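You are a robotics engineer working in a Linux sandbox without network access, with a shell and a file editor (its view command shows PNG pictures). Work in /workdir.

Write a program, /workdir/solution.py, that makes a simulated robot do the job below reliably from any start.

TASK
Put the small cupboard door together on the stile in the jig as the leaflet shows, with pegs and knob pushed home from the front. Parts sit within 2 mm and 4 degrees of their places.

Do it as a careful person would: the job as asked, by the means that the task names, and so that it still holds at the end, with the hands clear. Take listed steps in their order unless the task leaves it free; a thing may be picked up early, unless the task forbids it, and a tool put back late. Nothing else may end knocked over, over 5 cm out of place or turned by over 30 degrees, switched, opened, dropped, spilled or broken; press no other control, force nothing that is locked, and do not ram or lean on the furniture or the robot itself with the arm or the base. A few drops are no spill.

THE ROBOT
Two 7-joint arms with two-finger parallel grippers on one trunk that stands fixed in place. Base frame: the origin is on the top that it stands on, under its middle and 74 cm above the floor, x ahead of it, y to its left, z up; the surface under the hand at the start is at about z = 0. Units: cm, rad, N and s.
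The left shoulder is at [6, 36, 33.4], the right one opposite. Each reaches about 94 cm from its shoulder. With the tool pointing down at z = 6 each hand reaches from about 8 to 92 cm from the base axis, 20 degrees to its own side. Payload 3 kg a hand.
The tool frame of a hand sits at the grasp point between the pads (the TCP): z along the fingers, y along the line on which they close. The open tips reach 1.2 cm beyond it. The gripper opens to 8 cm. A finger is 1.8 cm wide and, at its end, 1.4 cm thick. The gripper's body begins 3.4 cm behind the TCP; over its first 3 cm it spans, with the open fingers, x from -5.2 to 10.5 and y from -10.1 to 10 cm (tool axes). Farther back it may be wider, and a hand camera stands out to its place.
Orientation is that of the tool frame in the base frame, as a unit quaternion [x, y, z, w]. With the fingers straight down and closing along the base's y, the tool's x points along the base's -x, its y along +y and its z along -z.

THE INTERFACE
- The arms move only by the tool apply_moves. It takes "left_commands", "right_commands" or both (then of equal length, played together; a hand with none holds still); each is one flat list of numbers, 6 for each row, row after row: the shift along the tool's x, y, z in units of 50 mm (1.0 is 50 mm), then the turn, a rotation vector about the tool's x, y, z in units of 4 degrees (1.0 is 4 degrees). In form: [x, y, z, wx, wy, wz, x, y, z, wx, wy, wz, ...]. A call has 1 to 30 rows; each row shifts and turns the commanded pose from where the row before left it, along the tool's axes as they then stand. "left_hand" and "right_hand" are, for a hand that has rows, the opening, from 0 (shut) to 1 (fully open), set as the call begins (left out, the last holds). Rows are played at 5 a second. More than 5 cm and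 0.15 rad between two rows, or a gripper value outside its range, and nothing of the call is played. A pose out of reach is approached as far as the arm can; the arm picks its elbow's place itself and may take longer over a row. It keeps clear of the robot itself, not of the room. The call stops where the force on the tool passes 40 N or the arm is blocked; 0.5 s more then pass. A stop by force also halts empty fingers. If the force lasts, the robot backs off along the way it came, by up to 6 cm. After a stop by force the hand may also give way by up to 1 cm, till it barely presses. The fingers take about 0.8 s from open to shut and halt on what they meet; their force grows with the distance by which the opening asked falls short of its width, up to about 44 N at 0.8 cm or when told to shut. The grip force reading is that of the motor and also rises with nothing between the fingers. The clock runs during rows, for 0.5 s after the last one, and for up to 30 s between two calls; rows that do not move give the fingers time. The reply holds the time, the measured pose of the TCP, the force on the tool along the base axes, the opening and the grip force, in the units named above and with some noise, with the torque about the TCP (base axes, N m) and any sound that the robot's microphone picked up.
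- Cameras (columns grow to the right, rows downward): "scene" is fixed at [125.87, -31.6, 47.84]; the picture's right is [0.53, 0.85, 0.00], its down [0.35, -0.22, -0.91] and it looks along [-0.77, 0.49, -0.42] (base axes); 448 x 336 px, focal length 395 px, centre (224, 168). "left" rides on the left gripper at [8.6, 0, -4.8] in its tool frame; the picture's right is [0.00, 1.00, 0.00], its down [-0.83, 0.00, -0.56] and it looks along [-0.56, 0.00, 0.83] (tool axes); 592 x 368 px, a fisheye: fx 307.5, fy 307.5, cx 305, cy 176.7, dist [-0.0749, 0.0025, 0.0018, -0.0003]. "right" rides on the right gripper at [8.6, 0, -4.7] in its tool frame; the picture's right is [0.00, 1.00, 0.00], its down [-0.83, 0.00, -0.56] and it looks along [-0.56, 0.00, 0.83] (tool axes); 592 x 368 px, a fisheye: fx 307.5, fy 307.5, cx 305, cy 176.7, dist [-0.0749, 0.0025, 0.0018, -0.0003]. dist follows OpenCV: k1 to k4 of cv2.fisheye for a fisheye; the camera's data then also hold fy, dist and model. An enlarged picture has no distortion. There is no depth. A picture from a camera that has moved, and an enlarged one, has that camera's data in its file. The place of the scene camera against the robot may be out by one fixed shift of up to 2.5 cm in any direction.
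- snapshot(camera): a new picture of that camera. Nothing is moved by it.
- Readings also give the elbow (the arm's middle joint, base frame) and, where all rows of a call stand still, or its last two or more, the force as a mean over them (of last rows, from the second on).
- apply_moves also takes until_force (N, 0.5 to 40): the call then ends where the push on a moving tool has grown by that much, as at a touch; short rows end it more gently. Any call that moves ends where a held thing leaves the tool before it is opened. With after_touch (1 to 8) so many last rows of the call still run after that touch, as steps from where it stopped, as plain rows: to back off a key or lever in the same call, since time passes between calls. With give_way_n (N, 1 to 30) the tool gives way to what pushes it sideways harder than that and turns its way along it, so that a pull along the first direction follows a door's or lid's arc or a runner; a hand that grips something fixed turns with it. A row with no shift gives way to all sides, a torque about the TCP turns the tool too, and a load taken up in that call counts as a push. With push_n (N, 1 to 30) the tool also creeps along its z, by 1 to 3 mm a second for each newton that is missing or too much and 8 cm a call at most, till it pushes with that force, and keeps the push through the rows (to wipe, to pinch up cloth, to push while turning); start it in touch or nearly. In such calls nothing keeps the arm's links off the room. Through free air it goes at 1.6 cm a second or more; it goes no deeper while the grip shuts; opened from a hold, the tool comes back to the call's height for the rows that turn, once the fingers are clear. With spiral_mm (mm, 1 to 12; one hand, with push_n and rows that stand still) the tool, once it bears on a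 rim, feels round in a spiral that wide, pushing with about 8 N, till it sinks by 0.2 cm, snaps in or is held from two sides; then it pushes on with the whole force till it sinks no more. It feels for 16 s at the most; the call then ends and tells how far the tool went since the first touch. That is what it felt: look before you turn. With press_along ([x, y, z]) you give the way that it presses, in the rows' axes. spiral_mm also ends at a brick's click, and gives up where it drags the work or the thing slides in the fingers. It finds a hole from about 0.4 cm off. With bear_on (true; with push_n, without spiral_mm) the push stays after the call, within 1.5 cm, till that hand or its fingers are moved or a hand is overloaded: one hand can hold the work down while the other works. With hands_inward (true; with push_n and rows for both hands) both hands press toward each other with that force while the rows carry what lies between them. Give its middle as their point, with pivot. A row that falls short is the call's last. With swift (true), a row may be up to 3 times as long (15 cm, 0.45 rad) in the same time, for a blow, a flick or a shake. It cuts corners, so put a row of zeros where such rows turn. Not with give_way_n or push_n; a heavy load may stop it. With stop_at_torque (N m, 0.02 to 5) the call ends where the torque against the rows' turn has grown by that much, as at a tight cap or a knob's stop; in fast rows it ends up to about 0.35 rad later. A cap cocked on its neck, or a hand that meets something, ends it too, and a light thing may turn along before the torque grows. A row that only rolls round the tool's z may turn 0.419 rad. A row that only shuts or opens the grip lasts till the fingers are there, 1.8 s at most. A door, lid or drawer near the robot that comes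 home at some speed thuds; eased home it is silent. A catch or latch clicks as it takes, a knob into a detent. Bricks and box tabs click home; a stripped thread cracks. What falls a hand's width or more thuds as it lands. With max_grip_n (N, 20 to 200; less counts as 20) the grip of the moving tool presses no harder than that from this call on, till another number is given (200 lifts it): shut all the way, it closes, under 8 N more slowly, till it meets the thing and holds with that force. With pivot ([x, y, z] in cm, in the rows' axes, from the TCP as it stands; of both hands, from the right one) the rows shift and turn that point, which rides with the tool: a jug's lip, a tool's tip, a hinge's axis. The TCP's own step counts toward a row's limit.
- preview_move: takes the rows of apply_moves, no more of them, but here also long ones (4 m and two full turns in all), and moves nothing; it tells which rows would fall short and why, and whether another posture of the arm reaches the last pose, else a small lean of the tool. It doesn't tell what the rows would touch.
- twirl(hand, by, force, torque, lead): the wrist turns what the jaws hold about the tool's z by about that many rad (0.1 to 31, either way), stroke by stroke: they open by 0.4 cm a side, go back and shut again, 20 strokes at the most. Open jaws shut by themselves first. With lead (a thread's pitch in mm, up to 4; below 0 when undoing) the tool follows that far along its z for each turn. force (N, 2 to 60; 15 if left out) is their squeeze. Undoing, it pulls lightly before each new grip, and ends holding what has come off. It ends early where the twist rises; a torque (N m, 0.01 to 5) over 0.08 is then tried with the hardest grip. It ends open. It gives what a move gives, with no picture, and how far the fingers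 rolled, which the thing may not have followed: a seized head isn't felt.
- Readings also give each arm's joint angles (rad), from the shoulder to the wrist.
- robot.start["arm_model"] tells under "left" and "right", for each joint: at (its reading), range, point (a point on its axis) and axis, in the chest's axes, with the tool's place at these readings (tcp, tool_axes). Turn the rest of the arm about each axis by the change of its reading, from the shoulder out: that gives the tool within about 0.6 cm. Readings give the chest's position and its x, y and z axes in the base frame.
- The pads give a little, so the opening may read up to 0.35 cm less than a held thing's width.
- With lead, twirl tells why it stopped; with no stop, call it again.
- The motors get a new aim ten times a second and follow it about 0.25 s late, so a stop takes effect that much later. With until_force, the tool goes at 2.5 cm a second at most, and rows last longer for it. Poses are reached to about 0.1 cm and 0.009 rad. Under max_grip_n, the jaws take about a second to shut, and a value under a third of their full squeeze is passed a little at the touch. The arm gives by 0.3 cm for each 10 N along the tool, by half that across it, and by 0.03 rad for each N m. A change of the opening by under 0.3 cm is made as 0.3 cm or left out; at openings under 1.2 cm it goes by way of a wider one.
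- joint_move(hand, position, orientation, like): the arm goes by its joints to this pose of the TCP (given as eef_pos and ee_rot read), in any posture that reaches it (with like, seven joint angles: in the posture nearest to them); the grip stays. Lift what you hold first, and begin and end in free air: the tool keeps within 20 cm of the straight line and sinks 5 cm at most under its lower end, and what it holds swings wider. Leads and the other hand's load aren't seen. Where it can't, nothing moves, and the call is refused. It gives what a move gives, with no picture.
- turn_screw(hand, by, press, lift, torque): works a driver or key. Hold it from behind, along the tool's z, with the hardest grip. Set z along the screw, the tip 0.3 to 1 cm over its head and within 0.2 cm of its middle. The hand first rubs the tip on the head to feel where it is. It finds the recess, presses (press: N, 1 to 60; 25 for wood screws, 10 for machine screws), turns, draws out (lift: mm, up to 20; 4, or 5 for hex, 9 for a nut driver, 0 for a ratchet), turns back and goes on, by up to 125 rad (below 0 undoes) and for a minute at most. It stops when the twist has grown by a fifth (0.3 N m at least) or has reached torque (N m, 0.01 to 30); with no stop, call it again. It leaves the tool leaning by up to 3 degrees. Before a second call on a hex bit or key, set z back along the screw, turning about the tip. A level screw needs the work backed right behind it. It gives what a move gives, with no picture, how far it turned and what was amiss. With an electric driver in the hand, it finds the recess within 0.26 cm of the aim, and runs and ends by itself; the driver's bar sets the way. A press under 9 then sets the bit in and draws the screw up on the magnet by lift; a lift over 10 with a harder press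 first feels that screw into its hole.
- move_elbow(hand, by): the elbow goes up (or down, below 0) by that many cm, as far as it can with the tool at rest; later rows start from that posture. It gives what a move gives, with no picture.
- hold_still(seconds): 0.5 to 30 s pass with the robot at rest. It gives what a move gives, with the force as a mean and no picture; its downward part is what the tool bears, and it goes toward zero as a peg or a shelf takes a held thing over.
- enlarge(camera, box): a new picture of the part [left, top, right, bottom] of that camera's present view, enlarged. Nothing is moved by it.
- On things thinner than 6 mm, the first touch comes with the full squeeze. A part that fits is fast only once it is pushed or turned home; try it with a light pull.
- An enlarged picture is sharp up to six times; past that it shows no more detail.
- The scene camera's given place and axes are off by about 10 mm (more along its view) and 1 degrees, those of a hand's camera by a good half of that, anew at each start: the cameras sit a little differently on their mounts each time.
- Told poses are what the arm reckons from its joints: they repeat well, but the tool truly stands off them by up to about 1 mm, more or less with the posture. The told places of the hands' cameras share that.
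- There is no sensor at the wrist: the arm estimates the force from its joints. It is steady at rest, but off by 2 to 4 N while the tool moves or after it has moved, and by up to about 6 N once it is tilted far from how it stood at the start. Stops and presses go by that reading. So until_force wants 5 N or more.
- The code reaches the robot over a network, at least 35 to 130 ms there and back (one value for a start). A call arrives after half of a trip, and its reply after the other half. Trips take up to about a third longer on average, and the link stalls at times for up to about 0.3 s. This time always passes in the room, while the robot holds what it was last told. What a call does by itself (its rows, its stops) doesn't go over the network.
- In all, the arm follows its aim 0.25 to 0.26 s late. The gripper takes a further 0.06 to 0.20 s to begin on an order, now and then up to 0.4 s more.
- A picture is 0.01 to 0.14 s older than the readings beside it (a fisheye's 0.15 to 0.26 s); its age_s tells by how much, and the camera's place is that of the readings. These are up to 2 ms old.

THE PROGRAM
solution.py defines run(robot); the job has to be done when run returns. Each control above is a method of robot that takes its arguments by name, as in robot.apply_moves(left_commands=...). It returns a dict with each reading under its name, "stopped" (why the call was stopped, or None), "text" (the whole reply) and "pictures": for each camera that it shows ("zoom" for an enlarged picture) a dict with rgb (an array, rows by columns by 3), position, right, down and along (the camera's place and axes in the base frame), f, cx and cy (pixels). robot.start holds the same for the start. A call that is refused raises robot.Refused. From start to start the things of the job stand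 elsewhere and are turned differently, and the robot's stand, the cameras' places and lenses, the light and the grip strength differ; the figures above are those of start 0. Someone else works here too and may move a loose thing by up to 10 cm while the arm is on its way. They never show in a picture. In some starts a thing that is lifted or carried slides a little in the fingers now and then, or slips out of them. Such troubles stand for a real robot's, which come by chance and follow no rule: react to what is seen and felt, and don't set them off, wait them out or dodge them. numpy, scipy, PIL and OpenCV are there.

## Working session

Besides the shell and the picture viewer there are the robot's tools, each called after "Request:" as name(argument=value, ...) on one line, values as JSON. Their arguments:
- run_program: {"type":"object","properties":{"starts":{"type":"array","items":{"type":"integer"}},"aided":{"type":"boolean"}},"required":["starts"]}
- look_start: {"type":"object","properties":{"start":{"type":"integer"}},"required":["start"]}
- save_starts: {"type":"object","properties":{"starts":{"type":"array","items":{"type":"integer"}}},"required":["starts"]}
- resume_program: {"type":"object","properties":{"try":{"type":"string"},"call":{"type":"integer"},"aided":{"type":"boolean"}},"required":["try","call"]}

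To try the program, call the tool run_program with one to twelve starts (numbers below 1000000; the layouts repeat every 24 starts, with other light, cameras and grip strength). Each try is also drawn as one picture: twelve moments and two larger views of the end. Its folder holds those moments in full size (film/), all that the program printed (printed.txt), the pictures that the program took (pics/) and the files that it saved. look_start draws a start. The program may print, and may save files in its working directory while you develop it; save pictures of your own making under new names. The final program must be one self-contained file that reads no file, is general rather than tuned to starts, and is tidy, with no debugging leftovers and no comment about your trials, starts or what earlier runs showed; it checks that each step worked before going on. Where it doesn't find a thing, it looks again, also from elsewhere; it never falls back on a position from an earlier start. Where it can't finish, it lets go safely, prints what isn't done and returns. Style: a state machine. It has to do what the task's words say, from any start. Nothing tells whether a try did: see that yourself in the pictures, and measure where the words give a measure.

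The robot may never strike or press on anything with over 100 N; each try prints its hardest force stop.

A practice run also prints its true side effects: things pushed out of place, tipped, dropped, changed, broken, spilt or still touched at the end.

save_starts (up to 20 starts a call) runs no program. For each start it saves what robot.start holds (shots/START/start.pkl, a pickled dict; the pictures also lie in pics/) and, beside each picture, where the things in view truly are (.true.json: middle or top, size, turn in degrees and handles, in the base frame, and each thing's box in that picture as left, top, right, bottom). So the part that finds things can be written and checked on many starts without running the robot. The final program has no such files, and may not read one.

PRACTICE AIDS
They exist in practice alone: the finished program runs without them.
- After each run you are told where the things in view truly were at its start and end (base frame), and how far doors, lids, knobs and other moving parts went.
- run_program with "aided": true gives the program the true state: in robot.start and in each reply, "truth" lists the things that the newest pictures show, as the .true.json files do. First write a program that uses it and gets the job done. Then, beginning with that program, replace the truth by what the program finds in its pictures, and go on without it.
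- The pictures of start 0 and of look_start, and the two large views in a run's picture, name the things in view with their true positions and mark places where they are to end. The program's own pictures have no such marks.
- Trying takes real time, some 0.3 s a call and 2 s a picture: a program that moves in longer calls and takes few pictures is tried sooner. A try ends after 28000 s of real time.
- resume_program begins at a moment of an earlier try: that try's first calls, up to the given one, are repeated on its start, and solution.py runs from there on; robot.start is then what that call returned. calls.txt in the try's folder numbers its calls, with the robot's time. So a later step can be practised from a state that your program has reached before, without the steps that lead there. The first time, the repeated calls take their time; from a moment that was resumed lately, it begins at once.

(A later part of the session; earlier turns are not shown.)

```bash
cd /workdir; wc -l src/*.py; ls runs | tail -8; cat dev/build.sh
```

```text
   163 src/a_geom.py
   218 src/b_shapes.py
   127 src/c_models.py
   243 src/d_vision.py
   351 src/e_robot.py
   244 src/f_find.py
   407 src/g_grips.py
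   126 src/h_door.py
   424 src/i_bench.py
   586 src/j_job.py
  2889 total
048_start1060
048_start1061
048_start1062
048_start1063
048_start1064
048_start1065
048_start1066
048_start1067
#!/bin/sh
# usage: build.sh [extra files appended before the recorder]; "final" builds without the recorder
cd /workdir
if [ "$1" = final ]; then cat src/*.py | grep -v '# DBG' > solution.py; else cat src/*.py "$@" dev/rec.py > solution.py; fi
python3 -m py_compile solution.py && wc -l solution.py
```

```bash
cd /workdir; cat src/g_grips.py
```

```text
# ----------------------------------------------------------------------------
# Ways to hold each kind of part, and the choice among them
# ----------------------------------------------------------------------------
TIP = 1.2      # how far the fingertips reach beyond the tool's origin
SURE, FAIR, ROUGH = range(3)


class Grips:
    """Tool poses in a part's frame that close on one width, each with a cost.

    Only sure grips serve to put a part in. Fair ones, being shallow or skewed, serve to lay it elsewhere
    or to hand it over, and rough ones to get a fallen pin out into the open.
    """

    def __init__(self, shape, width, rows, grade=SURE):
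        held = np.array([row[0] @ flip for row in rows for flip in (np.eye(4), turn(Z, math.pi))])
        costs = np.repeat([row[1] for row in rows], 2)
        keep = HAND.gaps(held, shape.boxes) > 0.25
        self.width, self.grade, self.tools, self.costs = width, grade, held[keep], costs[keep]


def pinch(closing, angle, at):
    """The tool at a point, closing along one axis and turned about it from pointing down."""
    return shift(*at) @ turn(closing, angle) @ frame(-Z, closing, (0, 0, 0))


def rail_grips():
    wide, flat, skewed, tenon = [], [], [], []
    for angle in np.arange(0, 360, 15) * DEG:
        side = np.sign(round(math.sin(angle), 3))
        for z, back in itertools.product((-3.8, -2, 0, 2, 3.8), (0, 0.45, 0.7) if side else (0,)):
            cost = 0.5 * back + 0.03 * z * z
            wide.append((pinch(X, angle, (0, -side * back, z)), cost))
            flat.append((pinch(Y, angle, (side * 1.4 * back, 0, z)), cost))
    for side, roll in itertools.product((-1, 1), np.array([-24, -16, -11, -6, 0, 6, 11, 16, 24]) * DEG):
        for rows, closing, up, top, half, spots, bites in (
                (skewed, X, Y, 1.0, 1.6, (-3.8, -2, 0, 2, 3.8), (0.5, 0.75, 1.1)),
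                (skewed, Y, X, 1.6, 1.0, (-3.8, -2, 0, 2, 3.8), (0.6, 1.1)),
                (tenon, X, Y, 0.4, 1.0, (-6.0, 6.0), (0.5, 0.75))):
            for z, bite in itertools.product(spots, bites):
                height = top - bite + TIP * math.cos(roll) - half * math.sin(abs(roll))
                taken = turn(Z, roll) @ frame(-side * up, closing, (0, 0, 0))
                rows.append((moved(taken, side * height * up + z * Z), 0.03 * z * z + 4 * abs(roll) + 2 / bite, 2 * half))
    return [Grips(RAIL, 3.2, wide), Grips(RAIL, 2.0, flat)] + [
        Grips(RAIL, width, [row[:2] for row in skewed + tenon if row[2] == width], FAIR) for width in (2.0, 3.2)]


def overhand(closing, up, spots, tilts, beyond):
    """Grips on either face across up, whose foremost corner reaches so far beyond the part's middle."""
    rows = []
    for side, spot, tilt in grid((-1, 1), spots, np.array(tilts) * DEG):
        height = TIP * math.cos(tilt) + 0.9 * abs(math.sin(tilt)) - beyond
        taken = turn(closing, tilt) @ frame(-side * up, closing, (0, 0, 0))
        rows.append((moved(taken, side * height * up + spot * np.cross(closing, up)), 2 + abs(tilt) + 0.2 * abs(spot)))
    return rows


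def panel_grips():
    def rows(turns, spots, heights, angles, skews):
        return [(turn(Y, a * DEG) @ shift(x, 0, z) @ turn(X, skew * DEG) @ pinch(Y, angle * DEG, (0, 0, 0)),
                 abs(angle) * DEG + 3 * abs(skew) * DEG + 0.4 * abs(x) + z - heights[0])
                for a, x, z, angle, skew in grid(turns, spots, heights, angles, skews)]

    anyhow = range(-60, 61, 20), (-32, -16, 0, 16, 32)
    faces = rows((0, 180), (-3, -1, 1, 3), (3.6, 4.6), *anyhow) + rows((90, 270), (-4, -2, 0, 2, 4), (2.5, 3.5), *anyhow)
    edges = overhand(X, Y, (-3.5, -2, 2, 3.5), range(-45, 46, 15), 0.4)
    return [Grips(PANEL, 1.3, rows((0, 180), (-1, 0, 1), (3, 3.6), range(-30, 31, 10), [0])),
            Grips(PANEL, 0.95, faces, FAIR), Grips(PANEL, 7.9, [(tool, cost + 2) for tool, cost in edges], FAIR)]


def stile_grips():
    spots, tilts = (-12, -9, -6, 6, 9, 12), range(-60, 61, 20)
    return [Grips(KNOB_STILE, 2.0, [(pinch(Y, math.pi + a, (x, 0, -0.4)), abs(a) + 0.2 * abs(x))
                                    for x, a in grid((-3, 0, 3), np.arange(-30, 31, 15) * DEG)]),
            Grips(KNOB_STILE, 2.0, overhand(Y, Z, spots, tilts, 0.6), FAIR),
            Grips(KNOB_STILE, 3.2, overhand(Z, Y, spots, tilts, 0.65), FAIR)]


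def edgewise(tilt):
    """The tool leaning toward +y, with the fingers' foremost edge along x through the origin."""
    return pinch(X, tilt, (0, -0.9 * math.cos(tilt) - TIP * math.sin(tilt), TIP * math.cos(tilt) - 0.9 * math.sin(tilt)))


def pin_grips(shape, width, middle, slope):
    """In a sure grip the fingers' foremost edge stays behind the shoulder, a little beyond the axis.

    The slope is that of the pin's axis where it lies on a flat top.
    """
    behind = [(turn(Y, roll) @ shift(0, middle, -max(0.15, 0.45 - 1.4 * tilt)) @ edgewise(tilt), 0.0)
              for roll, tilt in grid(range(0, 360, 15), (0, 10, 20, 30, 35, 40, 50, 60)) * DEG]
    head = shape.edges[:, 0, 1].min()
    across = [(pinch(X, 0, (0, head + 0.7 + y, TIP - 0.22)), 1 + abs(y)) for y in (-0.75, 0, 0.7)]
    endwise = [(shift(y=SHANK) @ turn(X, droop) @ pinch(Y, 0, (x, (head - SHANK) / 2, TIP - 0.33 + 0.8 * droop)), 2 + abs(x))
               for x, droop in grid((-0.5, 0, 0.5), (0, 0.23))]

    def skewed(closing, up, at, skews, beyond):
        rows = overhand(closing, up, (-0.5, 0, 0.5), (-50, -30, 0, 30, 50), beyond)
        return [(at @ turn(up, skew * DEG) @ tool, cost + (up is Z) * abs(skew) / 20)
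                for skew in skews for tool, cost in rows[len(rows) // 2:]]

    lying = skewed(X, Z, shift(y=head + 0.7) @ turn(X, slope), range(-45, 46, 15), 0.45)
    standing = skewed(X, Y, shift(y=head + 0.7), range(0, 180, 15), 0.45)
    lengthwise = skewed(Y, Z, shift(y=(head + SHANK) / 2) @ turn(X, slope), range(-30, 31, 15), 0.45)
    return [Grips(shape, width, behind), Grips(shape, width, across, FAIR), Grips(shape, SHANK - head, endwise, FAIR),
            Grips(shape, width, lying + standing, ROUGH), Grips(shape, SHANK - head, lengthwise, ROUGH)]


class Part(Body):
    """A loose part of the door."""

    KINDS = {"stile": (KNOB_STILE, stile_grips()), "panel": (PANEL, panel_grips()), "rail": (RAIL, rail_grips()),
             "knob": (KNOB, pin_grips(KNOB, 2.2, -0.5, 0.23)), "peg": (PEG, pin_grips(PEG, 1.3, 0.0, 0.0))}

    def __init__(self, kind, place, base=None):
        shape, self.grips = self.KINDS[kind]
        super().__init__(kind, shape, place, base)
        self.slot, self.rest = None, place     # its slot in the door, and where on the board it was last at rest
        self.grooves = np.zeros(2)            # evidence of a groove on a rail's -x and +x side
        self.moves = 0                        # how often it has been laid elsewhere
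        self.failures = []                    # the arms and tool poses with which it could not be taken where it lies

    @property
    def is_pin(self):
        return self.kind in ("peg", "knob")

    def mistrust(self, arm, tools):
        """A cost for grips that are like those that failed; after two such failures they are ruled out."""
        failed = [tool for used, tool in self.failures if used is arm]
        alike = sum(norm(tools[:, :3, :3] - tool[:3, :3], axis=(1, 2)) < 0.3 for tool in failed)
        return np.where(alike < 2, 0.4 * len(failed) + 1.5 * alike, np.inf)


BACK = 7.0     # how far behind a grip the hand starts and ends
LIFT = 6.0     # how far a part is lifted
Hold = collections.namedtuple("Hold", "cost width gap tool sure")
Plan = collections.namedtuple("Plan", "cost arm hold target q_pick q_place")


def room_along(shell, tools, obstacles, *paths):
    """The least clearance of the shell at the poses and on straight paths from them."""
    room = shell.gaps(tools, obstacles)
    for path, share in itertools.product(paths, (0.2, 0.5, 1.0)):
        live = room > -0.4
        poses = tools[live].copy()
        poses[:, :3, 3] += share * np.broadcast_to(path, (len(tools), 3))[live]
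        room[live] = np.minimum(room[live], shell.gaps(poses, obstacles))
    return room


def postures_along(rig, arm, tools, paths, obstacles):
    """For each tool pose, the posture at the end of its first path and how awkward it is (inf if out of reach)."""
    q, cost = rig.reachable(arm, tools, Boxes(), obstacles, 0.0, 6)
    cost += 0.05 * norm(q - arm.q, axis=1)
    for path in paths[::-1]:
        goals = tools.copy()
        goals[:, :3, 3] += path
        outer, ok = arm.chain.solve(goals, q, 12)
        ok &= (arm.chain.room(outer) > 0.12) & (outer[:, 3] > 0.55)
        cost[~(ok & (rig.clearance(arm, outer, Boxes(), obstacles) > 0))] = np.inf
    return outer, cost


def straddling(width):
    """Tool poses, against the grip, by which the fingers get round a part that is nearly as wide as they open.

    One finger comes down beside the part and nudges it along, while the other swings down behind it.
    """
    tip = shift(0, -4, TIP)
    steps = ((-0.5, -0.2), (0.2, -0.2), (0.7, 0)) if width > 7.5 else ((0, 0),)
    return [shift(y=along) @ tip @ turn(X, lean) @ inv(tip) for along, lean in steps]


def holds_for(rig, part, worst):
    """The ways, down to the worst grade, to take the part where it lies; none if another part lies on it."""
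    holds, obstacles = [], rig.all_but(part)
    others = boxes_of([b for b in rig.bodies if isinstance(b, Part) and b is not part])
    if room_along(part.shape.boxes, moved(part.pose, 0.5 * Z)[None], others, LIFT * Z)[0] < -0.3:
        return holds
    for grips in part.grips:
        left = np.full(len(grips.costs), grips.grade <= worst)
        for spare, extra in ((2.2, 0), (1.4, 0.3), (0.8, 0.8)):
            gap = min(8.0, grips.width + spare)
            picks = part.pose @ grips.tools[left]
            shell = sum(((HAND.grown(0.25) + fingers(gap)).at(m) for m in straddling(grips.width)[::2]), Boxes())
            room = room_along(shell, picks, obstacles, -BACK * picks[:, :3, 2], LIFT * Z)
            room[fingers(grips.width + spare).gaps(grips.tools[left], part.shape.boxes) < 0.15] = 0
            for k, free in zip(np.nonzero(left)[0], room):
                if free > 0.12:
                    cost = grips.costs[k] + extra + 1.5 * max(0.4 - free, 0)
                    holds.append(Hold(cost, grips.width, gap, grips.tools[k], grips.grade == SURE))
                    left[k] = False
    return holds


def choose(rig, part, targets, arrival, liking=None, worst=SURE):
    """The best plan that takes the part to one of the target poses, the last stretch being arrival; or None.

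    liking gives a further cost from the tool poses and the targets.
    """
    obstacles, held = rig.all_but(part), part.base in rig.arms
    holds = [part.base.hold._replace(tool=inv(part.place))] if held else holds_for(rig, part, worst)
    if not holds or not len(targets):
        return None
    h, t = grid(range(len(holds)), range(len(targets))).astype(int).T
    targets = np.asarray(targets)
    picks = (part.pose @ np.array([hold.tool for hold in holds]))[h]
    places = targets[t] @ np.array([hold.tool for hold in holds])[h]
    widths, costs = np.array([(hold.width, hold.cost) for hold in holds])[h].T
    costs += liking(places, targets[t]) if liking else 0
    for width in set(widths):
        live = (widths == width) & (places[:, 2, 2] < 0.3) & np.isfinite(costs)
        room = room_along(HAND.grown(0.25) + fingers(width + 0.9), places[live], obstacles,
                          -BACK * places[live, :3, 2], -arrival)
        costs[live] += np.where(room > 0.05, 1.5 * np.maximum(0.4 - room, 0), np.inf)
    order = [k for k in np.argsort(costs) if np.isfinite(costs[k]) and places[k, 2, 2] < 0.3]
    best = None
    for first in range(0, min(len(order), 600), 50):
        batch = order[first:first + 50]
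        if best and costs[batch[0]] + 0.8 > best.cost:
            break
        for arm in [part.base] if held else rig.arms:
            q_pick, one = np.tile(arm.q, (len(batch), 1)), 0
            if not held:
                q_pick, one = postures_along(rig, arm, picks[batch], [-BACK * picks[batch, :3, 2], LIFT * Z], obstacles)
                one += part.mistrust(arm, inv(part.pose) @ picks[batch])
            q_place, two = postures_along(rig, arm, places[batch], [-arrival, -BACK * places[batch, :3, 2]], obstacles)
            total = costs[batch] + one + two + 0.1 * norm(q_pick - q_place, axis=1)
            k = total.argmin()
            if total[k] < (best.cost if best else np.inf):
                best = Plan(total[k], arm, holds[h[batch[k]]], targets[t[batch[k]]], q_pick[k], q_place[k])
    return best


MEETING = (52, 0, 40)


def relay_room(part, given):
    """For each of the part's sure grips, how far it keeps from a hand that holds the part at the given pose."""
    grips, hand = part.grips[0], HAND + fingers(8.0) + fingers(4.0)
    hand = sum((hand.at(given @ shift(z=-share * BACK)) for share in (0, 0.5, 1)), Boxes())
    return room_along(HAND + fingers(grips.width + 2.2), grips.tools, hand, -BACK * grips.tools[:, :3, 2])


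def choose_lift(rig, part):
    """A plan, with no target, to lift the part anyhow so that the other hand can take it over; or None."""
    def liking(tools, targets):
        room = np.array([relay_room(part, given).max() for given in inv(targets) @ tools])
        return np.where(room > 0.8, -0.5 * np.minimum(room, 3), np.inf)

    plan = choose(rig, part, [moved(part.pose, LIFT * Z)], -Z, liking, FAIR)
    return plan and plan._replace(target=None)


def choose_relay(rig, giver):
    """A plan for the other hand to take the held part over in the air, with a sure grip; or None.

    Its target is where the part is held out, and q_place the posture that holds it there.
    """
    part, taker = giver.load, rig.other(giver)
    grips, given, obstacles = part.grips[0], inv(part.place), rig.all_but(part)
    room = relay_room(part, given)
    costs, plans = grips.costs - 0.7 * np.minimum(room, 3.5), []
    poses = shift(*MEETING) @ twist(np.pad(Rotation.random(1500, 2).as_rotvec(), ((0, 0), (3, 0))))
    for k in [k for k in np.argsort(costs) if room[k] > 0.8][:6]:
        gives, takes = poses @ given, poses @ grips.tools[k]
        ease = np.minimum(*(tools[:, :3, 2] @ unit([0.4, -np.sign(arm.chain.points[0, 1]), -0.6])
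                            for arm, tools in ((giver, gives), (taker, takes))))
        best = np.argsort(-ease)[:40]
        q_give, one = postures_along(rig, giver, gives[best], [-BACK * gives[best, :3, 2]], obstacles)
        q_give, _ = giver.chain.solve(gives[best], q_give)
        q_take, two = postures_along(rig, taker, takes[best], [-BACK * takes[best, :3, 2]], obstacles)
        for n in np.argsort(one + two)[:8]:
            if (np.isfinite(one[n] + two[n]) and rig.clearance(giver, q_give[n], rig.shell(giver), obstacles)[0] > 2
                    and rig.clearance(taker, q_take[n], HAND, giver.limbs(q_give[n]))[0] > 2):
                hold = Hold(0, grips.width, grips.width + 2.2, grips.tools[k], True)
                plans.append(Plan(costs[k] + one[n] + two[n], taker, hold, poses[best[n]], q_take[n], q_give[n]))
    return min(plans, key=lambda plan: plan.cost, default=None)


def walls_round(rig, part, floor=DECK):
    """All but the part that stands up from a floor."""
    obstacles = rig.all_but(part)
    return obstacles.only(obstacles.poses[:, 2, 3] + obstacles.halves[:, 2] > floor + 0.5)


def free_spots(rig, board, rail):
    """Poses of a rail lying flat on the board with room for a leaning hand, the roomiest and nearest first."""
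    obstacles = walls_round(rig, rail)
    places = grid(np.arange(-33, 22, 1.5), np.arange(-14, 15, 2), np.arange(0, 180, 15) * DEG)
    spots = board.pose @ on_table(places) @ shift(z=DECK + 1) @ turn(X, 90 * DEG)
    spots = spots[(RAIL.boxes.gaps(spots, obstacles) > 1.2) & (norm(spots[:, :3, 3] - rail.middle, axis=1) > 3)]
    ends = np.stack([carry(inv(board.pose), (spots @ shift(z=z))[:, :3, 3]) for z in (-3, 3)])
    spots = spots[(np.abs(ends[..., :2]) < [34, 15.5]).all(axis=(0, 2))]
    room = np.zeros(len(spots))
    for grip in (pinch(X, -60 * DEG, (0, 0.7, 0)), pinch(X, -120 * DEG, (0, 0.7, 0)) @ turn(Z, math.pi)):
        room += np.clip((HAND + fingers(5.4)).gaps(spots @ grip, obstacles), -0.2, 1.0)
    order = np.argsort(0.02 * norm(spots[:, :3, 3] - rail.middle, axis=1) - room)
    chosen = []
    for spot in spots[order[room[order] > 0.3]]:
        if len(chosen) < 8 and all(norm(spot[:3, 3] - c[:3, 3]) > 5 or abs(spot[:3, 2] @ c[:3, 2]) < 0.8 for c in chosen):
            chosen.append(spot)
    return chosen


def open_spots(board, pin):
    """Poses over the bare board, before the jig, from which a pin that is let go comes to lie on its side."""
    head = shift(y=-0.7 - pin.shape.edges[:, 0, 1].min())
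    spots = [board.pose @ shift(x, -9, DECK + 1.6) @ turn(Z, heading) @ turn(X, pitch) @ turn(Y, roll) @ head
             for x in (-5, 5) for heading, pitch, roll in grid(range(0, 360, 90), (0, 30), range(0, 360, 45)) * DEG]
    return [spot for spot in spots if norm(spot[:3, 3] - pin.middle) > 3]


def bare_spots(rig, board, part):
    """Poses in which a held part, as a hand from above may hold it, just touches the board where it is barest."""
    walls = walls_round(rig, part)
    points = carry(board.pose, grid(np.arange(-28, 29, 4), np.arange(-10, 11, 2), [DECK]))
    points = points[np.argsort(-walls.distances(points).min(axis=0))[:8]]
    poses = np.array([turn(Z, heading) @ turn(X, roll) @ pinch(Y, pitch, (0, 0, 0)) @ part.place for heading, pitch, roll
                      in grid(range(0, 360, 45), range(-75, 76, 15), range(-60, 61, 30)) * DEG])
    poses[:, :3, 3] = 0
    poses[:, 2, 3] = [-part.shape.boxes.at(m).bottom for m in poses]
    spots = np.vstack([shift(*point) @ poses for point in points])
    return spots[part.shape.boxes.gaps(spots, walls) > 1.2]


Slide = collections.namedtuple("Slide", "cost arm tool way path q")
STATIONS = np.arange(1, 23) * 1.5     # lengths along the path of a pushed part
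STAND_OFF = 0.6                       # how far behind the part the fingers come down


def pushed_paths(reach, size):
    """Paths, a bend and then a line, on which a part keeps flat against a narrow pusher: (paths, stations, 4, 4).

    The push goes along y, on a face that lies so far behind the middle; size is the distance of the part's corners.
    """
    lead = 0.65 * size ** 2 / reach
    sharpness, total, far = grid((1, 0.3), np.arange(-45, 46, 7.5) * DEG, STATIONS).T
    bend = sharpness * min(2.1 / size ** 2, 0.45 / lead)
    angle = np.minimum(bend * far, np.abs(total))
    line = far - angle / bend
    aside, ahead = (1 - np.cos(angle)) / bend + line * np.sin(angle), np.sin(angle) / bend + line * np.cos(angle)
    steps = on_table(np.column_stack([-np.sign(total) * aside, ahead, np.sign(total) * angle]))
    return (shift(y=lead) @ steps @ shift(y=-lead)).reshape(-1, len(STATIONS), 4, 4)


def pushers(edge):
    """Tool poses, with costs, in which the shut fingers reach a little below an edge and push it along y."""
    for heading, tilt, lean in grid(range(0, 360, 90), (0, 8, 16), (0, -12, 12)) * DEG:
        tool = turn(X, -tilt) @ turn(Y, lean) @ turn(Z, heading) @ frame(-Z, Y, (0, 0, 0))
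        tips = carry(tool, grid(both(0.9), both(1.4), [TIP]))
        yield moved(tool, edge - (tips[:, 0].mean(), tips[:, 1].max(), tips[:, 2].min() + 0.45)), 2 * (tilt + abs(lean))


def choose_slide(rig, board, part):
    """A plan to push a lying part from behind, with the shut fingers, to where it can be taken; or None.

    Tool, way and path are given in the frame of the part as it lies.
    """
    obstacles, start, boxes, shell = rig.all_but(part), levelled(part.pose), part.shape.boxes, HAND + fingers(0)
    halves = np.abs(part.shape.edges[:12, 0]).max(axis=0)
    level, length = np.abs(start[2, :3]).argmax(), halves.argmax()
    if abs(part.pose[2, level]) < 0.98 or level == length or part.boxes.bottom > DECK + 0.6:
        return None
    half, up, lengthwise = halves[level], np.sign(start[2, level]) * np.eye(3)[level], np.eye(3)[length]
    across = np.cross(up, lengthwise)
    walls = walls_round(rig, part, start[2, 3] - half)
    hand = HAND + fingers(2 * halves @ np.abs(across) + 2.2)
    grips = [frame(-up, side * across, (1.45 - half) * up + spot * halves[length] * lengthwise)
             for side in (-1, 1) for spot in (-0.5, 0, 0.5)]

    def borne(poses):
        spots = [(poses @ shift(*s * lengthwise))[:, :3, 3] for s in (-2.5, 2.5)]
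        ground = [35, 17] if start[2, 3] - half > DECK / 2 else [50, 34]
        return np.minimum(ground - np.abs(carry(inv(board.pose), spots)[..., :2]), 1.5).min(axis=(0, 2))

    free, firm, offers = boxes.gaps(start[None], walls)[0], borne(start[None])[0], []
    for way in (lengthwise, -lengthwise, across, -across):
        behind, reach = frame(up, way, (0, 0, 0)), halves @ np.abs(way)
        paths = behind @ pushed_paths(reach, norm(halves * (1 - np.abs(up)))) @ inv(behind)
        poses, far = start @ paths.reshape(-1, 4, 4), np.tile(STATIONS, len(paths))
        gaps = np.minimum.accumulate(boxes.gaps(poses, walls).reshape(len(paths), -1), axis=1).ravel()
        clear = (gaps > min(0, free - 0.1)) & (borne(poses) > min(1.0, firm - 0.1))
        room = np.sum([np.clip(hand.gaps(poses @ grip, walls), 0, 0.6) for grip in grips], axis=0)
        costs = 0.1 * far + 2 * norm(rotvec(inv(start) @ poses), axis=1) - 4 * np.minimum(gaps - 0.6, 0) - room
        costs[room < 1.1] = np.inf
        for tool, cost in pushers(np.array([0, -reach, half])):
            tool, live = behind @ tool, clear.copy()
            first = start @ moved(tool, -STAND_OFF * way)
            if room_along(shell, first[None], obstacles, -BACK * first[:3, 2])[0] > 0.3:
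                live[live] = shell.gaps(poses[live] @ tool, obstacles) > 0.3
                live = np.logical_and.accumulate(live.reshape(len(paths), -1), axis=1)
                totals = np.where(live, costs.reshape(live.shape) + cost, np.inf)
                offers += [(row.min(), tool, way, path[:row.argmin() + 1]) for row, path in zip(totals, paths)]
    plans = []
    for cost, tool, way, path in sorted(offers, key=lambda offer: offer[0])[:60]:
        if cost + 0.8 >= min((plan.cost for plan in plans), default=np.inf):
            break
        first = start @ moved(tool, -STAND_OFF * way)
        for arm in rig.arms:
            q, awkward = postures_along(rig, arm, first[None], [-BACK * first[:3, 2]], obstacles)
            along, ok = arm.chain.solve(start @ path @ tool, np.repeat(q, len(path), axis=0), 20)
            ok &= (arm.chain.room(along) > 0.12) & (rig.clearance(arm, along, Boxes(), obstacles) > 0)
            if np.isfinite(awkward[0]) and ok.all():
                plans.append(Slide(cost + awkward[0], arm, tool, way, path, q[0]))
    return min(plans, key=lambda plan: plan.cost, default=None)
```

```bash
cd /workdir; cat src/j_job.py | head -330
```

```text
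# ----------------------------------------------------------------------------
# The job
# ----------------------------------------------------------------------------
State = enum.Enum("State", "SURVEY SEARCH SORT CHOOSE SLIDE TAKE HAND_OVER LAY_DOWN INSERT VERIFY PRESS "
                           "CHECK RECOVER GIVE_UP FINISH END")
HOME = 0.10          # a part that stands out by less than this is home
TOLERANCE = 0.19     # and by less than this, once more pushing brings nothing
HOLDING = 8          # the least squeeze (N) of fingers that hold something
RELAYED = ("stile", "panel")     # the kinds that are large enough to go from hand to hand
PATIENCE = 45        # the effort that one part may take: 1 for each fresh choice, 2 for each setback


class Job:
    """The state machine. Each state is the method of its name, which returns the next state."""

    def __init__(self, robot):
        self.rig = Rig(robot)
        self.bench = Bench(self.rig)
        self.slot = self.part = self.plan = self.helper = None
        self.state, self.trouble = State.SURVEY, Trouble("no way was found")
        self.efforts, self.tries, self.checks = collections.Counter(), 0, 0

    def run(self):
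        while self.state is not State.END:
            log("---", self.state.name) if self.state.name not in "CHOOSE TAKE INSERT VERIFY" else None  # DBG
            checkpoint(self) if self.state.name in "CHOOSE CHECK" else None  # DBG
            try:
                self.state = getattr(self, self.state.name.lower())()
            except Exception as trouble:
                log(__import__('traceback').format_exc()) if not isinstance(trouble, Trouble) else None  # DBG
                log("!!! trouble in", self.state.name, trouble)  # DBG
                self.trouble, self.rig.unseen = trouble, Boxes()
                self.state = (State.FINISH if self.state is State.GIVE_UP
                              else State.RECOVER if self.may_spend(2) else State.GIVE_UP)

    def may_spend(self, effort):
        """Count the effort against the present stage of the work. Tells whether there is patience left."""
        stage = sum(slot.done for slot in self.bench.slots)
        self.efforts[stage] += effort
        return self.efforts[stage] <= PATIENCE

    # -- finding -------------------------------------------------------------
    def survey(self):
        if not self.bench.survey():
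            raise Trouble("the board does not show clearly")
        return State.CHOOSE

    def search(self):
        """Look for what is lost. A rail that lies on something unknown is first taken off it."""
        bench = self.bench
        near = bench.lost[0].near
        cover = next((rail for rail in bench.loose("rail") if rail.boxes.bottom > DECK + 1), None)
        if cover and near is None:
            bench.lost[0].near = cover.middle
            self.rig.unseen = Boxes.span(both(10, cover.middle[0]), both(10, cover.middle[1]), (0, cover.boxes.bottom))
            return self.make_room([cover])
        bench.reset()
        bench.search(carry(bench.home, self.rig.rng.uniform((-35, -15, 0), (25, 20, 0))) if near is None else near)
        if bench.lost:
            bench.lost[0].near = None
            bench.survey()
        if bench.lost:
            raise Trouble(f"a {bench.lost[0].kind} is not to be found")
        return State.CHOOSE

    def sort(self):
        """Tell the middle rail from the end rails, and their grooved sides, by looking at the sides."""
        bench = self.bench
        rails = [b for b in bench.bodies if b.kind == "rail"]
        for rail, side in itertools.product(bench.loose("rail"), (-1, 1)):
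            if sort_rails(rails)[2] < 1.9 and abs(rail.grooves[int(side > 0)]) < 0.7 and not bench.read_side(rail, side):
                bench.lose(rail, rail.middle)
                bench.views = []
                return State.SEARCH
        if bench.views:
            bench.calibrate()
        middle, ends, lead = sort_rails(rails)
        log("lead", lead)  # DBG
        if lead < 0.7:
            doubtful = min(bench.loose("rail"), key=lambda rail: np.abs(rail.grooves).sum() + rail.moves / 2)
            doubtful.grooves /= 2
            return self.make_room([doubtful])
        middle.shape = MIDDLE_RAIL
        for rail, side in ends.items():
            rail.shape = END_RAIL
            if side == 0:
                rail.place, rail.grooves = rail.place @ turn(Z, math.pi), rail.grooves[::-1]
        return State.CHOOSE

    # -- planning ------------------------------------------------------------
    def plan_for(self, part, slot):
        def liking(tools, targets):
            """A hand is better whose camera looks down, at the leading end, and into the place."""
            tips = np.einsum("nba,nb->na", tools[:, :3, :3], targets[:, :3, 3] + slot.lead * slot.way - tools[:, :3, 3])
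            sight = unit(carry(inv(CAMERA_MOUNT), tips))
            into = np.einsum("nab,nb->na", (tools @ CAMERA_MOUNT)[:, :3, :3], sight) @ slot.way
            return (3 * np.maximum(np.arccos(sight[:, 2]) - 0.4, 0) + 5 * np.maximum(0.5 - into, 0)
                    + 10 * np.maximum(into - 0.9, 0) * slot.is_pin + 2 * (tools[:, 2, 0] > 0.5))

        place = moved(slot.pose, -slot.is_pin * (0.9 if part.base in self.rig.arms else 0.3) * slot.way)
        return choose(self.rig, part, [place @ t for t in slot.turns], (slot.depth + 3.5) * slot.way, liking)

    def errands(self):
        """The best order for what comes next, as slot, part and plan; all rails are thought through together."""
        bench = self.bench
        step = next(step for step in bench.steps if not all(slot.part for slot in step))
        slots = [slot for slot in step if not slot.part]
        parts = [p for p in bench.loose(step[0].kind) if (p.shape is MIDDLE_RAIL) == (step[0].name == "middle rail")]
        orders = []
        for slot, part in itertools.product(slots if step[0].kind == "rail" else slots[:1], parts):
            orders.append([(slot, part, self.plan_for(part, slot))])
            if part.kind == "rail" and len(bench.loose("rail")) > 1:
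                before = part.place
                slot.part, part.base, part.place = part, bench.hinge, slot.place
                orders[-1] += self.errands()
                slot.part, part.base, part.place = None, bench.board, before
        return min(orders, key=lambda order: sum(plan.cost if plan else 100 - k for k, (_, _, plan) in enumerate(order)))

    def choose(self):
        bench = self.bench
        if not self.may_spend(1):
            return State.GIVE_UP
        if not (bench.found and bench.track()):
            return State.SURVEY
        if any(arm.load for arm in self.rig.arms):
            return self.carry_on()
        self.tries = 0
        if bench.lost:
            return State.SEARCH
        if any(rail.shape is RAIL for rail in bench.loose("rail")):
            return State.SORT
        self.slot = next((slot for slot in bench.slots if slot.part and not slot.done), None)
        if self.slot:
            return State.VERIFY
        if all(slot.done for slot in bench.slots):
            return State.CHECK
        errands = self.errands()
        awkward = [part for _, part, plan in errands if plan is None]
        if awkward and awkward[0].kind in RELAYED:
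            self.slot, self.part, _ = errands[0]
            self.plan = choose_lift(self.rig, self.part)
            if self.plan:
                return State.TAKE
        if awkward:
            try:
                return self.make_room(awkward if awkward[0].kind == "rail" else bench.loose(awkward[0].kind))
            except Trouble:
                if errands[0][2] is None:
                    raise
        self.slot, self.part, self.plan = errands[0]
        return State.TAKE

    def carry_on(self):
        """With a part in the hand: try its place again, or get a fresh grip by the other hand or by laying it down."""
        again, lay = self.slot and self.plan_for(self.part, self.slot), None
        if self.part.kind in RELAYED and (not (again and self.part.base.hold.sure) or self.tries >= 4) and self.tries < 6:
            self.plan = choose_relay(self.rig, self.part.base)
            if self.plan:
                return State.HAND_OVER
        if not again or self.tries >= 4:
            lay = self.plan_to_lay(self.part)
        if not (again or lay):
            raise Trouble(f"no place to lay the {self.part.kind} down")
        self.slot, self.plan = (None, lay) if lay else (self.slot, again)
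        return State.LAY_DOWN if lay else State.INSERT

    def resting_places(self, part):
        bench = self.bench
        if part.kind == "rail":
            return [spot @ t for spot in free_spots(self.rig, bench.board, part) for t in HALF_TURNS]
        taken = [b.middle for b in bench.loose() if b is not part or part.kind != "stile"]
        racks = [bench.board.pose @ place for place in RACKS[part.kind]]
        turns = next(slot.turns for slot in bench.slots if slot.kind == part.kind)
        return [rack @ t for rack in racks if all(norm(rack[:3, 3] - m) > 2.5 for m in taken) for t in turns]

    def plan_to_lay(self, part):
        """A plan to lay the part where it is easy to take, or None.

        Failing that, a pin is laid on the open board, and so is any part that is in the hand, as flat as may be.
        """
        rig, board = self.rig, self.bench.board
        plan = choose(rig, part, self.resting_places(part), -LIFT * Z, worst=FAIR)
        if not plan and part.is_pin:
            plan = choose(rig, part, open_spots(board, part), -LIFT * Z, worst=ROUGH)
        if not plan and part.base in rig.arms:
            plan = choose(rig, part, bare_spots(rig, board, part), -LIFT * Z, lambda _, spots: 2 * spots[:, 2, 3])
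        return plan

    def make_room(self, parts):
        """Plan to lay or slide one of the parts, or else a rail next to one, to where it is easy to take."""
        bench = self.bench
        neighbours = [rail for rail in bench.loose("rail") if rail not in parts
                      and any(rail.boxes.gaps(np.eye(4)[None], part.boxes)[0] < 3 for part in parts)]
        self.slot = None
        for self.part in sorted(parts + neighbours, key=lambda part: part.moves // 2):
            if self.part.moves >= 6:
                continue
            lay, slide = self.plan_to_lay(self.part), None
            if self.part.kind in RELAYED + ("rail",) and not (lay and (lay.hold.sure or self.part.moves % 2)):
                slide = choose_slide(self.rig, bench.board, self.part)
            if lay or slide:
                self.plan = slide or lay
                self.part.moves += 1
                return State.SLIDE if slide else State.TAKE
        raise Trouble(f"no hand can get at the {parts[0].kind}")

    # -- handling ------------------------------------------------------------
    def approach(self, arm, part, q, gap):
        """Bring the hand before the part and look at it once more. Tells whether it is there."""
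        rig = self.rig
        rig.jaws(arm, gap)
        rig.bring(arm, q)
        before = part.pose
        if not self.bench.refit(part, arm):
            self.bench.lose(part, part.middle)
            return False
        far, angle = apart(before, part.pose)
        return far < 0.8 and (angle < 0.12 or part.is_pin)

    def slide(self):
        """Come down behind a lying part with the shut fingers and push it along."""
        rig, part, plan, arm = self.rig, self.part, self.plan, self.plan.arm
        log("=====", "slide", arm.name, untwist(part.place), untwist(part.place @ plan.path[-1]), (part.pose @ plan.tool)[2, :3])  # DBG
        if not self.approach(arm, part, plan.q, 0):
            return State.CHOOSE
        start, behind = levelled(part.pose), moved(plan.tool, -STAND_OFF * plan.way)
        rig.settle(arm, start @ behind @ shift(z=-1.2))
        rig.glide(arm, start @ behind, 0.3, until_force=5)
        if apart(arm.pose, start @ behind)[0] > 0.35:
            raise Trouble(f"the fingers did not get down behind the {part.kind}")
        marks = [arm.aim, start @ plan.tool, *start @ plan.path @ plan.tool]
        rig.play(arm, np.vstack([rig.rows(a, b, 0.6) for a, b in zip(marks, marks[1:])]), until_force=8)
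        log("slid", arm.force, apart(arm.pose, marks[-1]))  # DBG
        reached = levelled(arm.pose @ inv(plan.tool))
        part.pose, part.failures = moved(reached, (part.middle[2] - reached[2, 3]) * Z), []
        rig.glide(arm, moved(reached @ behind, 0.2 * Z), 0.6)
        rig.glide(arm, arm.aim @ shift(z=-BACK))
        if not self.bench.refit(part, arm, 3.0, 0.5):
            self.bench.lose(part, part.middle)
        return State.CHOOSE

    def grasp(self, arm, part, hold, before):
        """Go from so far before the grip to it, and shut the fingers on the part."""
        rig, way_in = self.rig, part.pose @ hold.tool @ straddling(hold.width)
        rig.settle(arm, moved(way_in[0], before))
        if not all(rig.glide(arm, goal, 0.5, until_force=9) for goal in way_in):
            raise Trouble(f"the hand met something on its way to the {part.kind}")
        rig.jaws(arm, 0)
        log("shut", arm.gap, hold.width, arm.force, arm.squeeze)  # DBG
        if abs(arm.gap + 0.08 - hold.width) > (0.25 if hold.sure else 0.45) or arm.squeeze < HOLDING:
            raise Trouble(f"the fingers missed the {part.kind}")
        part.base, part.place = arm, inv(hold.tool)
        arm.load, arm.hold = part, hold

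    def take(self):
        rig, part, arm, hold = self.rig, self.part, self.plan.arm, self.plan.hold
        F = inv(self.bench.board.pose) @ (part.pose if self.plan.target is None else self.plan.target) @ hold.tool  # DBG
        log("=====", self.slot.name if self.slot else "lay " + part.kind, arm.name, round(self.plan.cost, 1), hold.sure, "x", F[:3, 0], "z", F[:3, 2], "at", F[:3, 3])  # DBG
        try:
            if not self.approach(arm, part, self.plan.q_pick, hold.gap):
                return State.CHOOSE
            part.rest = part.place
            self.grasp(arm, part, hold, -3.5 * (part.pose @ hold.tool)[:3, 2])
        except Trouble:
            part.failures.append((arm, hold.tool))
            raise
        if not rig.glide(arm, moved(arm.pose, LIFT * Z), 1.0):
            raise Trouble(f"the {part.kind} did not come up")
        return State.CHOOSE if self.plan.target is None else State.INSERT if self.slot else State.LAY_DOWN

    def hand_over(self):
        """Hold the part out in the air, and take it over with the other hand."""
        rig, part, plan, taker, giver = self.rig, self.part, self.plan, self.plan.arm, self.part.base
        rig.jaws(taker, plan.hold.gap)
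        rig.bring(giver, plan.q_place)
        self.feel_load(giver)
        if not self.bench.see_held(giver, [giver, None]):
            raise Trouble(f"the {part.kind} does not show in the hand")
        if np.dot(apart(part.pose, plan.target), (1, 8)) > 3:
            return State.CHOOSE
        grip = part.pose @ plan.hold.tool
        rig.travel(taker, taker.chain.solve(grip @ shift(z=-BACK), plan.q_pick)[0][0])
        if not self.bench.see_held(giver, [taker, giver]):
            raise Trouble(f"the {part.kind} does not show between the hands")
        self.grasp(taker, part, plan.hold, -3.5 * (part.pose @ plan.hold.tool)[:3, 2])
        self.let_go(giver, taker)
        rig.park(giver)
        self.tries = 0
        return State.CHOOSE

    def let_go(self, arm, base):
        """Ease off any push, open the fingers and draw the hand back."""
        if apart(arm.aim, arm.pose)[0] > 0.15:
            self.rig.glide(arm, arm.pose, 0.3)
        self.rig.jaws(arm, arm.gap + 0.9)
        arm.load.ride(base)
        arm.load = None
        self.rig.glide(arm, arm.aim @ shift(z=-BACK))

    def lay_down(self):
        rig, bench, part, arm, target = self.rig, self.bench, self.part, self.plan.arm, self.plan.target
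        rig.bring(arm, self.plan.q_place)
        self.feel_load(arm)
        target = inv(bench.board.pose) @ target
        bench.measure(arm, bench.look(arm, around(part)), bench.board.pose @ target)
        goal = bench.board.pose @ target @ inv(part.place)
        rig.settle(arm, moved(goal, (3.2 if part.kind == "panel" else 1.2) * Z))
        rig.glide(arm, moved(goal, -0.4 * Z), 0.3, until_force=6)
        if abs(arm.middle[2] - goal[2, 3]) > 0.6 and self.tries < 6:
            raise Trouble(f"the {part.kind} did not come to rest")
        self.let_go(arm, bench.board)
        part.place, part.failures = target, []
        if not bench.refit(part, arm, 1.5, 0.3):
            bench.lose(part, part.middle)
        return State.CHOOSE

    def feel_load(self, arm):
        if arm.gap < 0.3 or arm.squeeze < HOLDING:
            raise Trouble(f"the {self.part.kind} left the fingers")
        if abs(arm.gap - arm.hold.width) > 0.5:
            arm.hold = arm.hold._replace(width=arm.gap, sure=False)

    def tool_for(self, ahead):
        """The tool's pose with the held part so far before its place."""
        slot, part = self.slot, self.part
        return moved(slot.nearest(part.pose, slot.pose), -ahead * slot.way) @ inv(part.place)

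    def gauge(self, arm, earlier=()):
```

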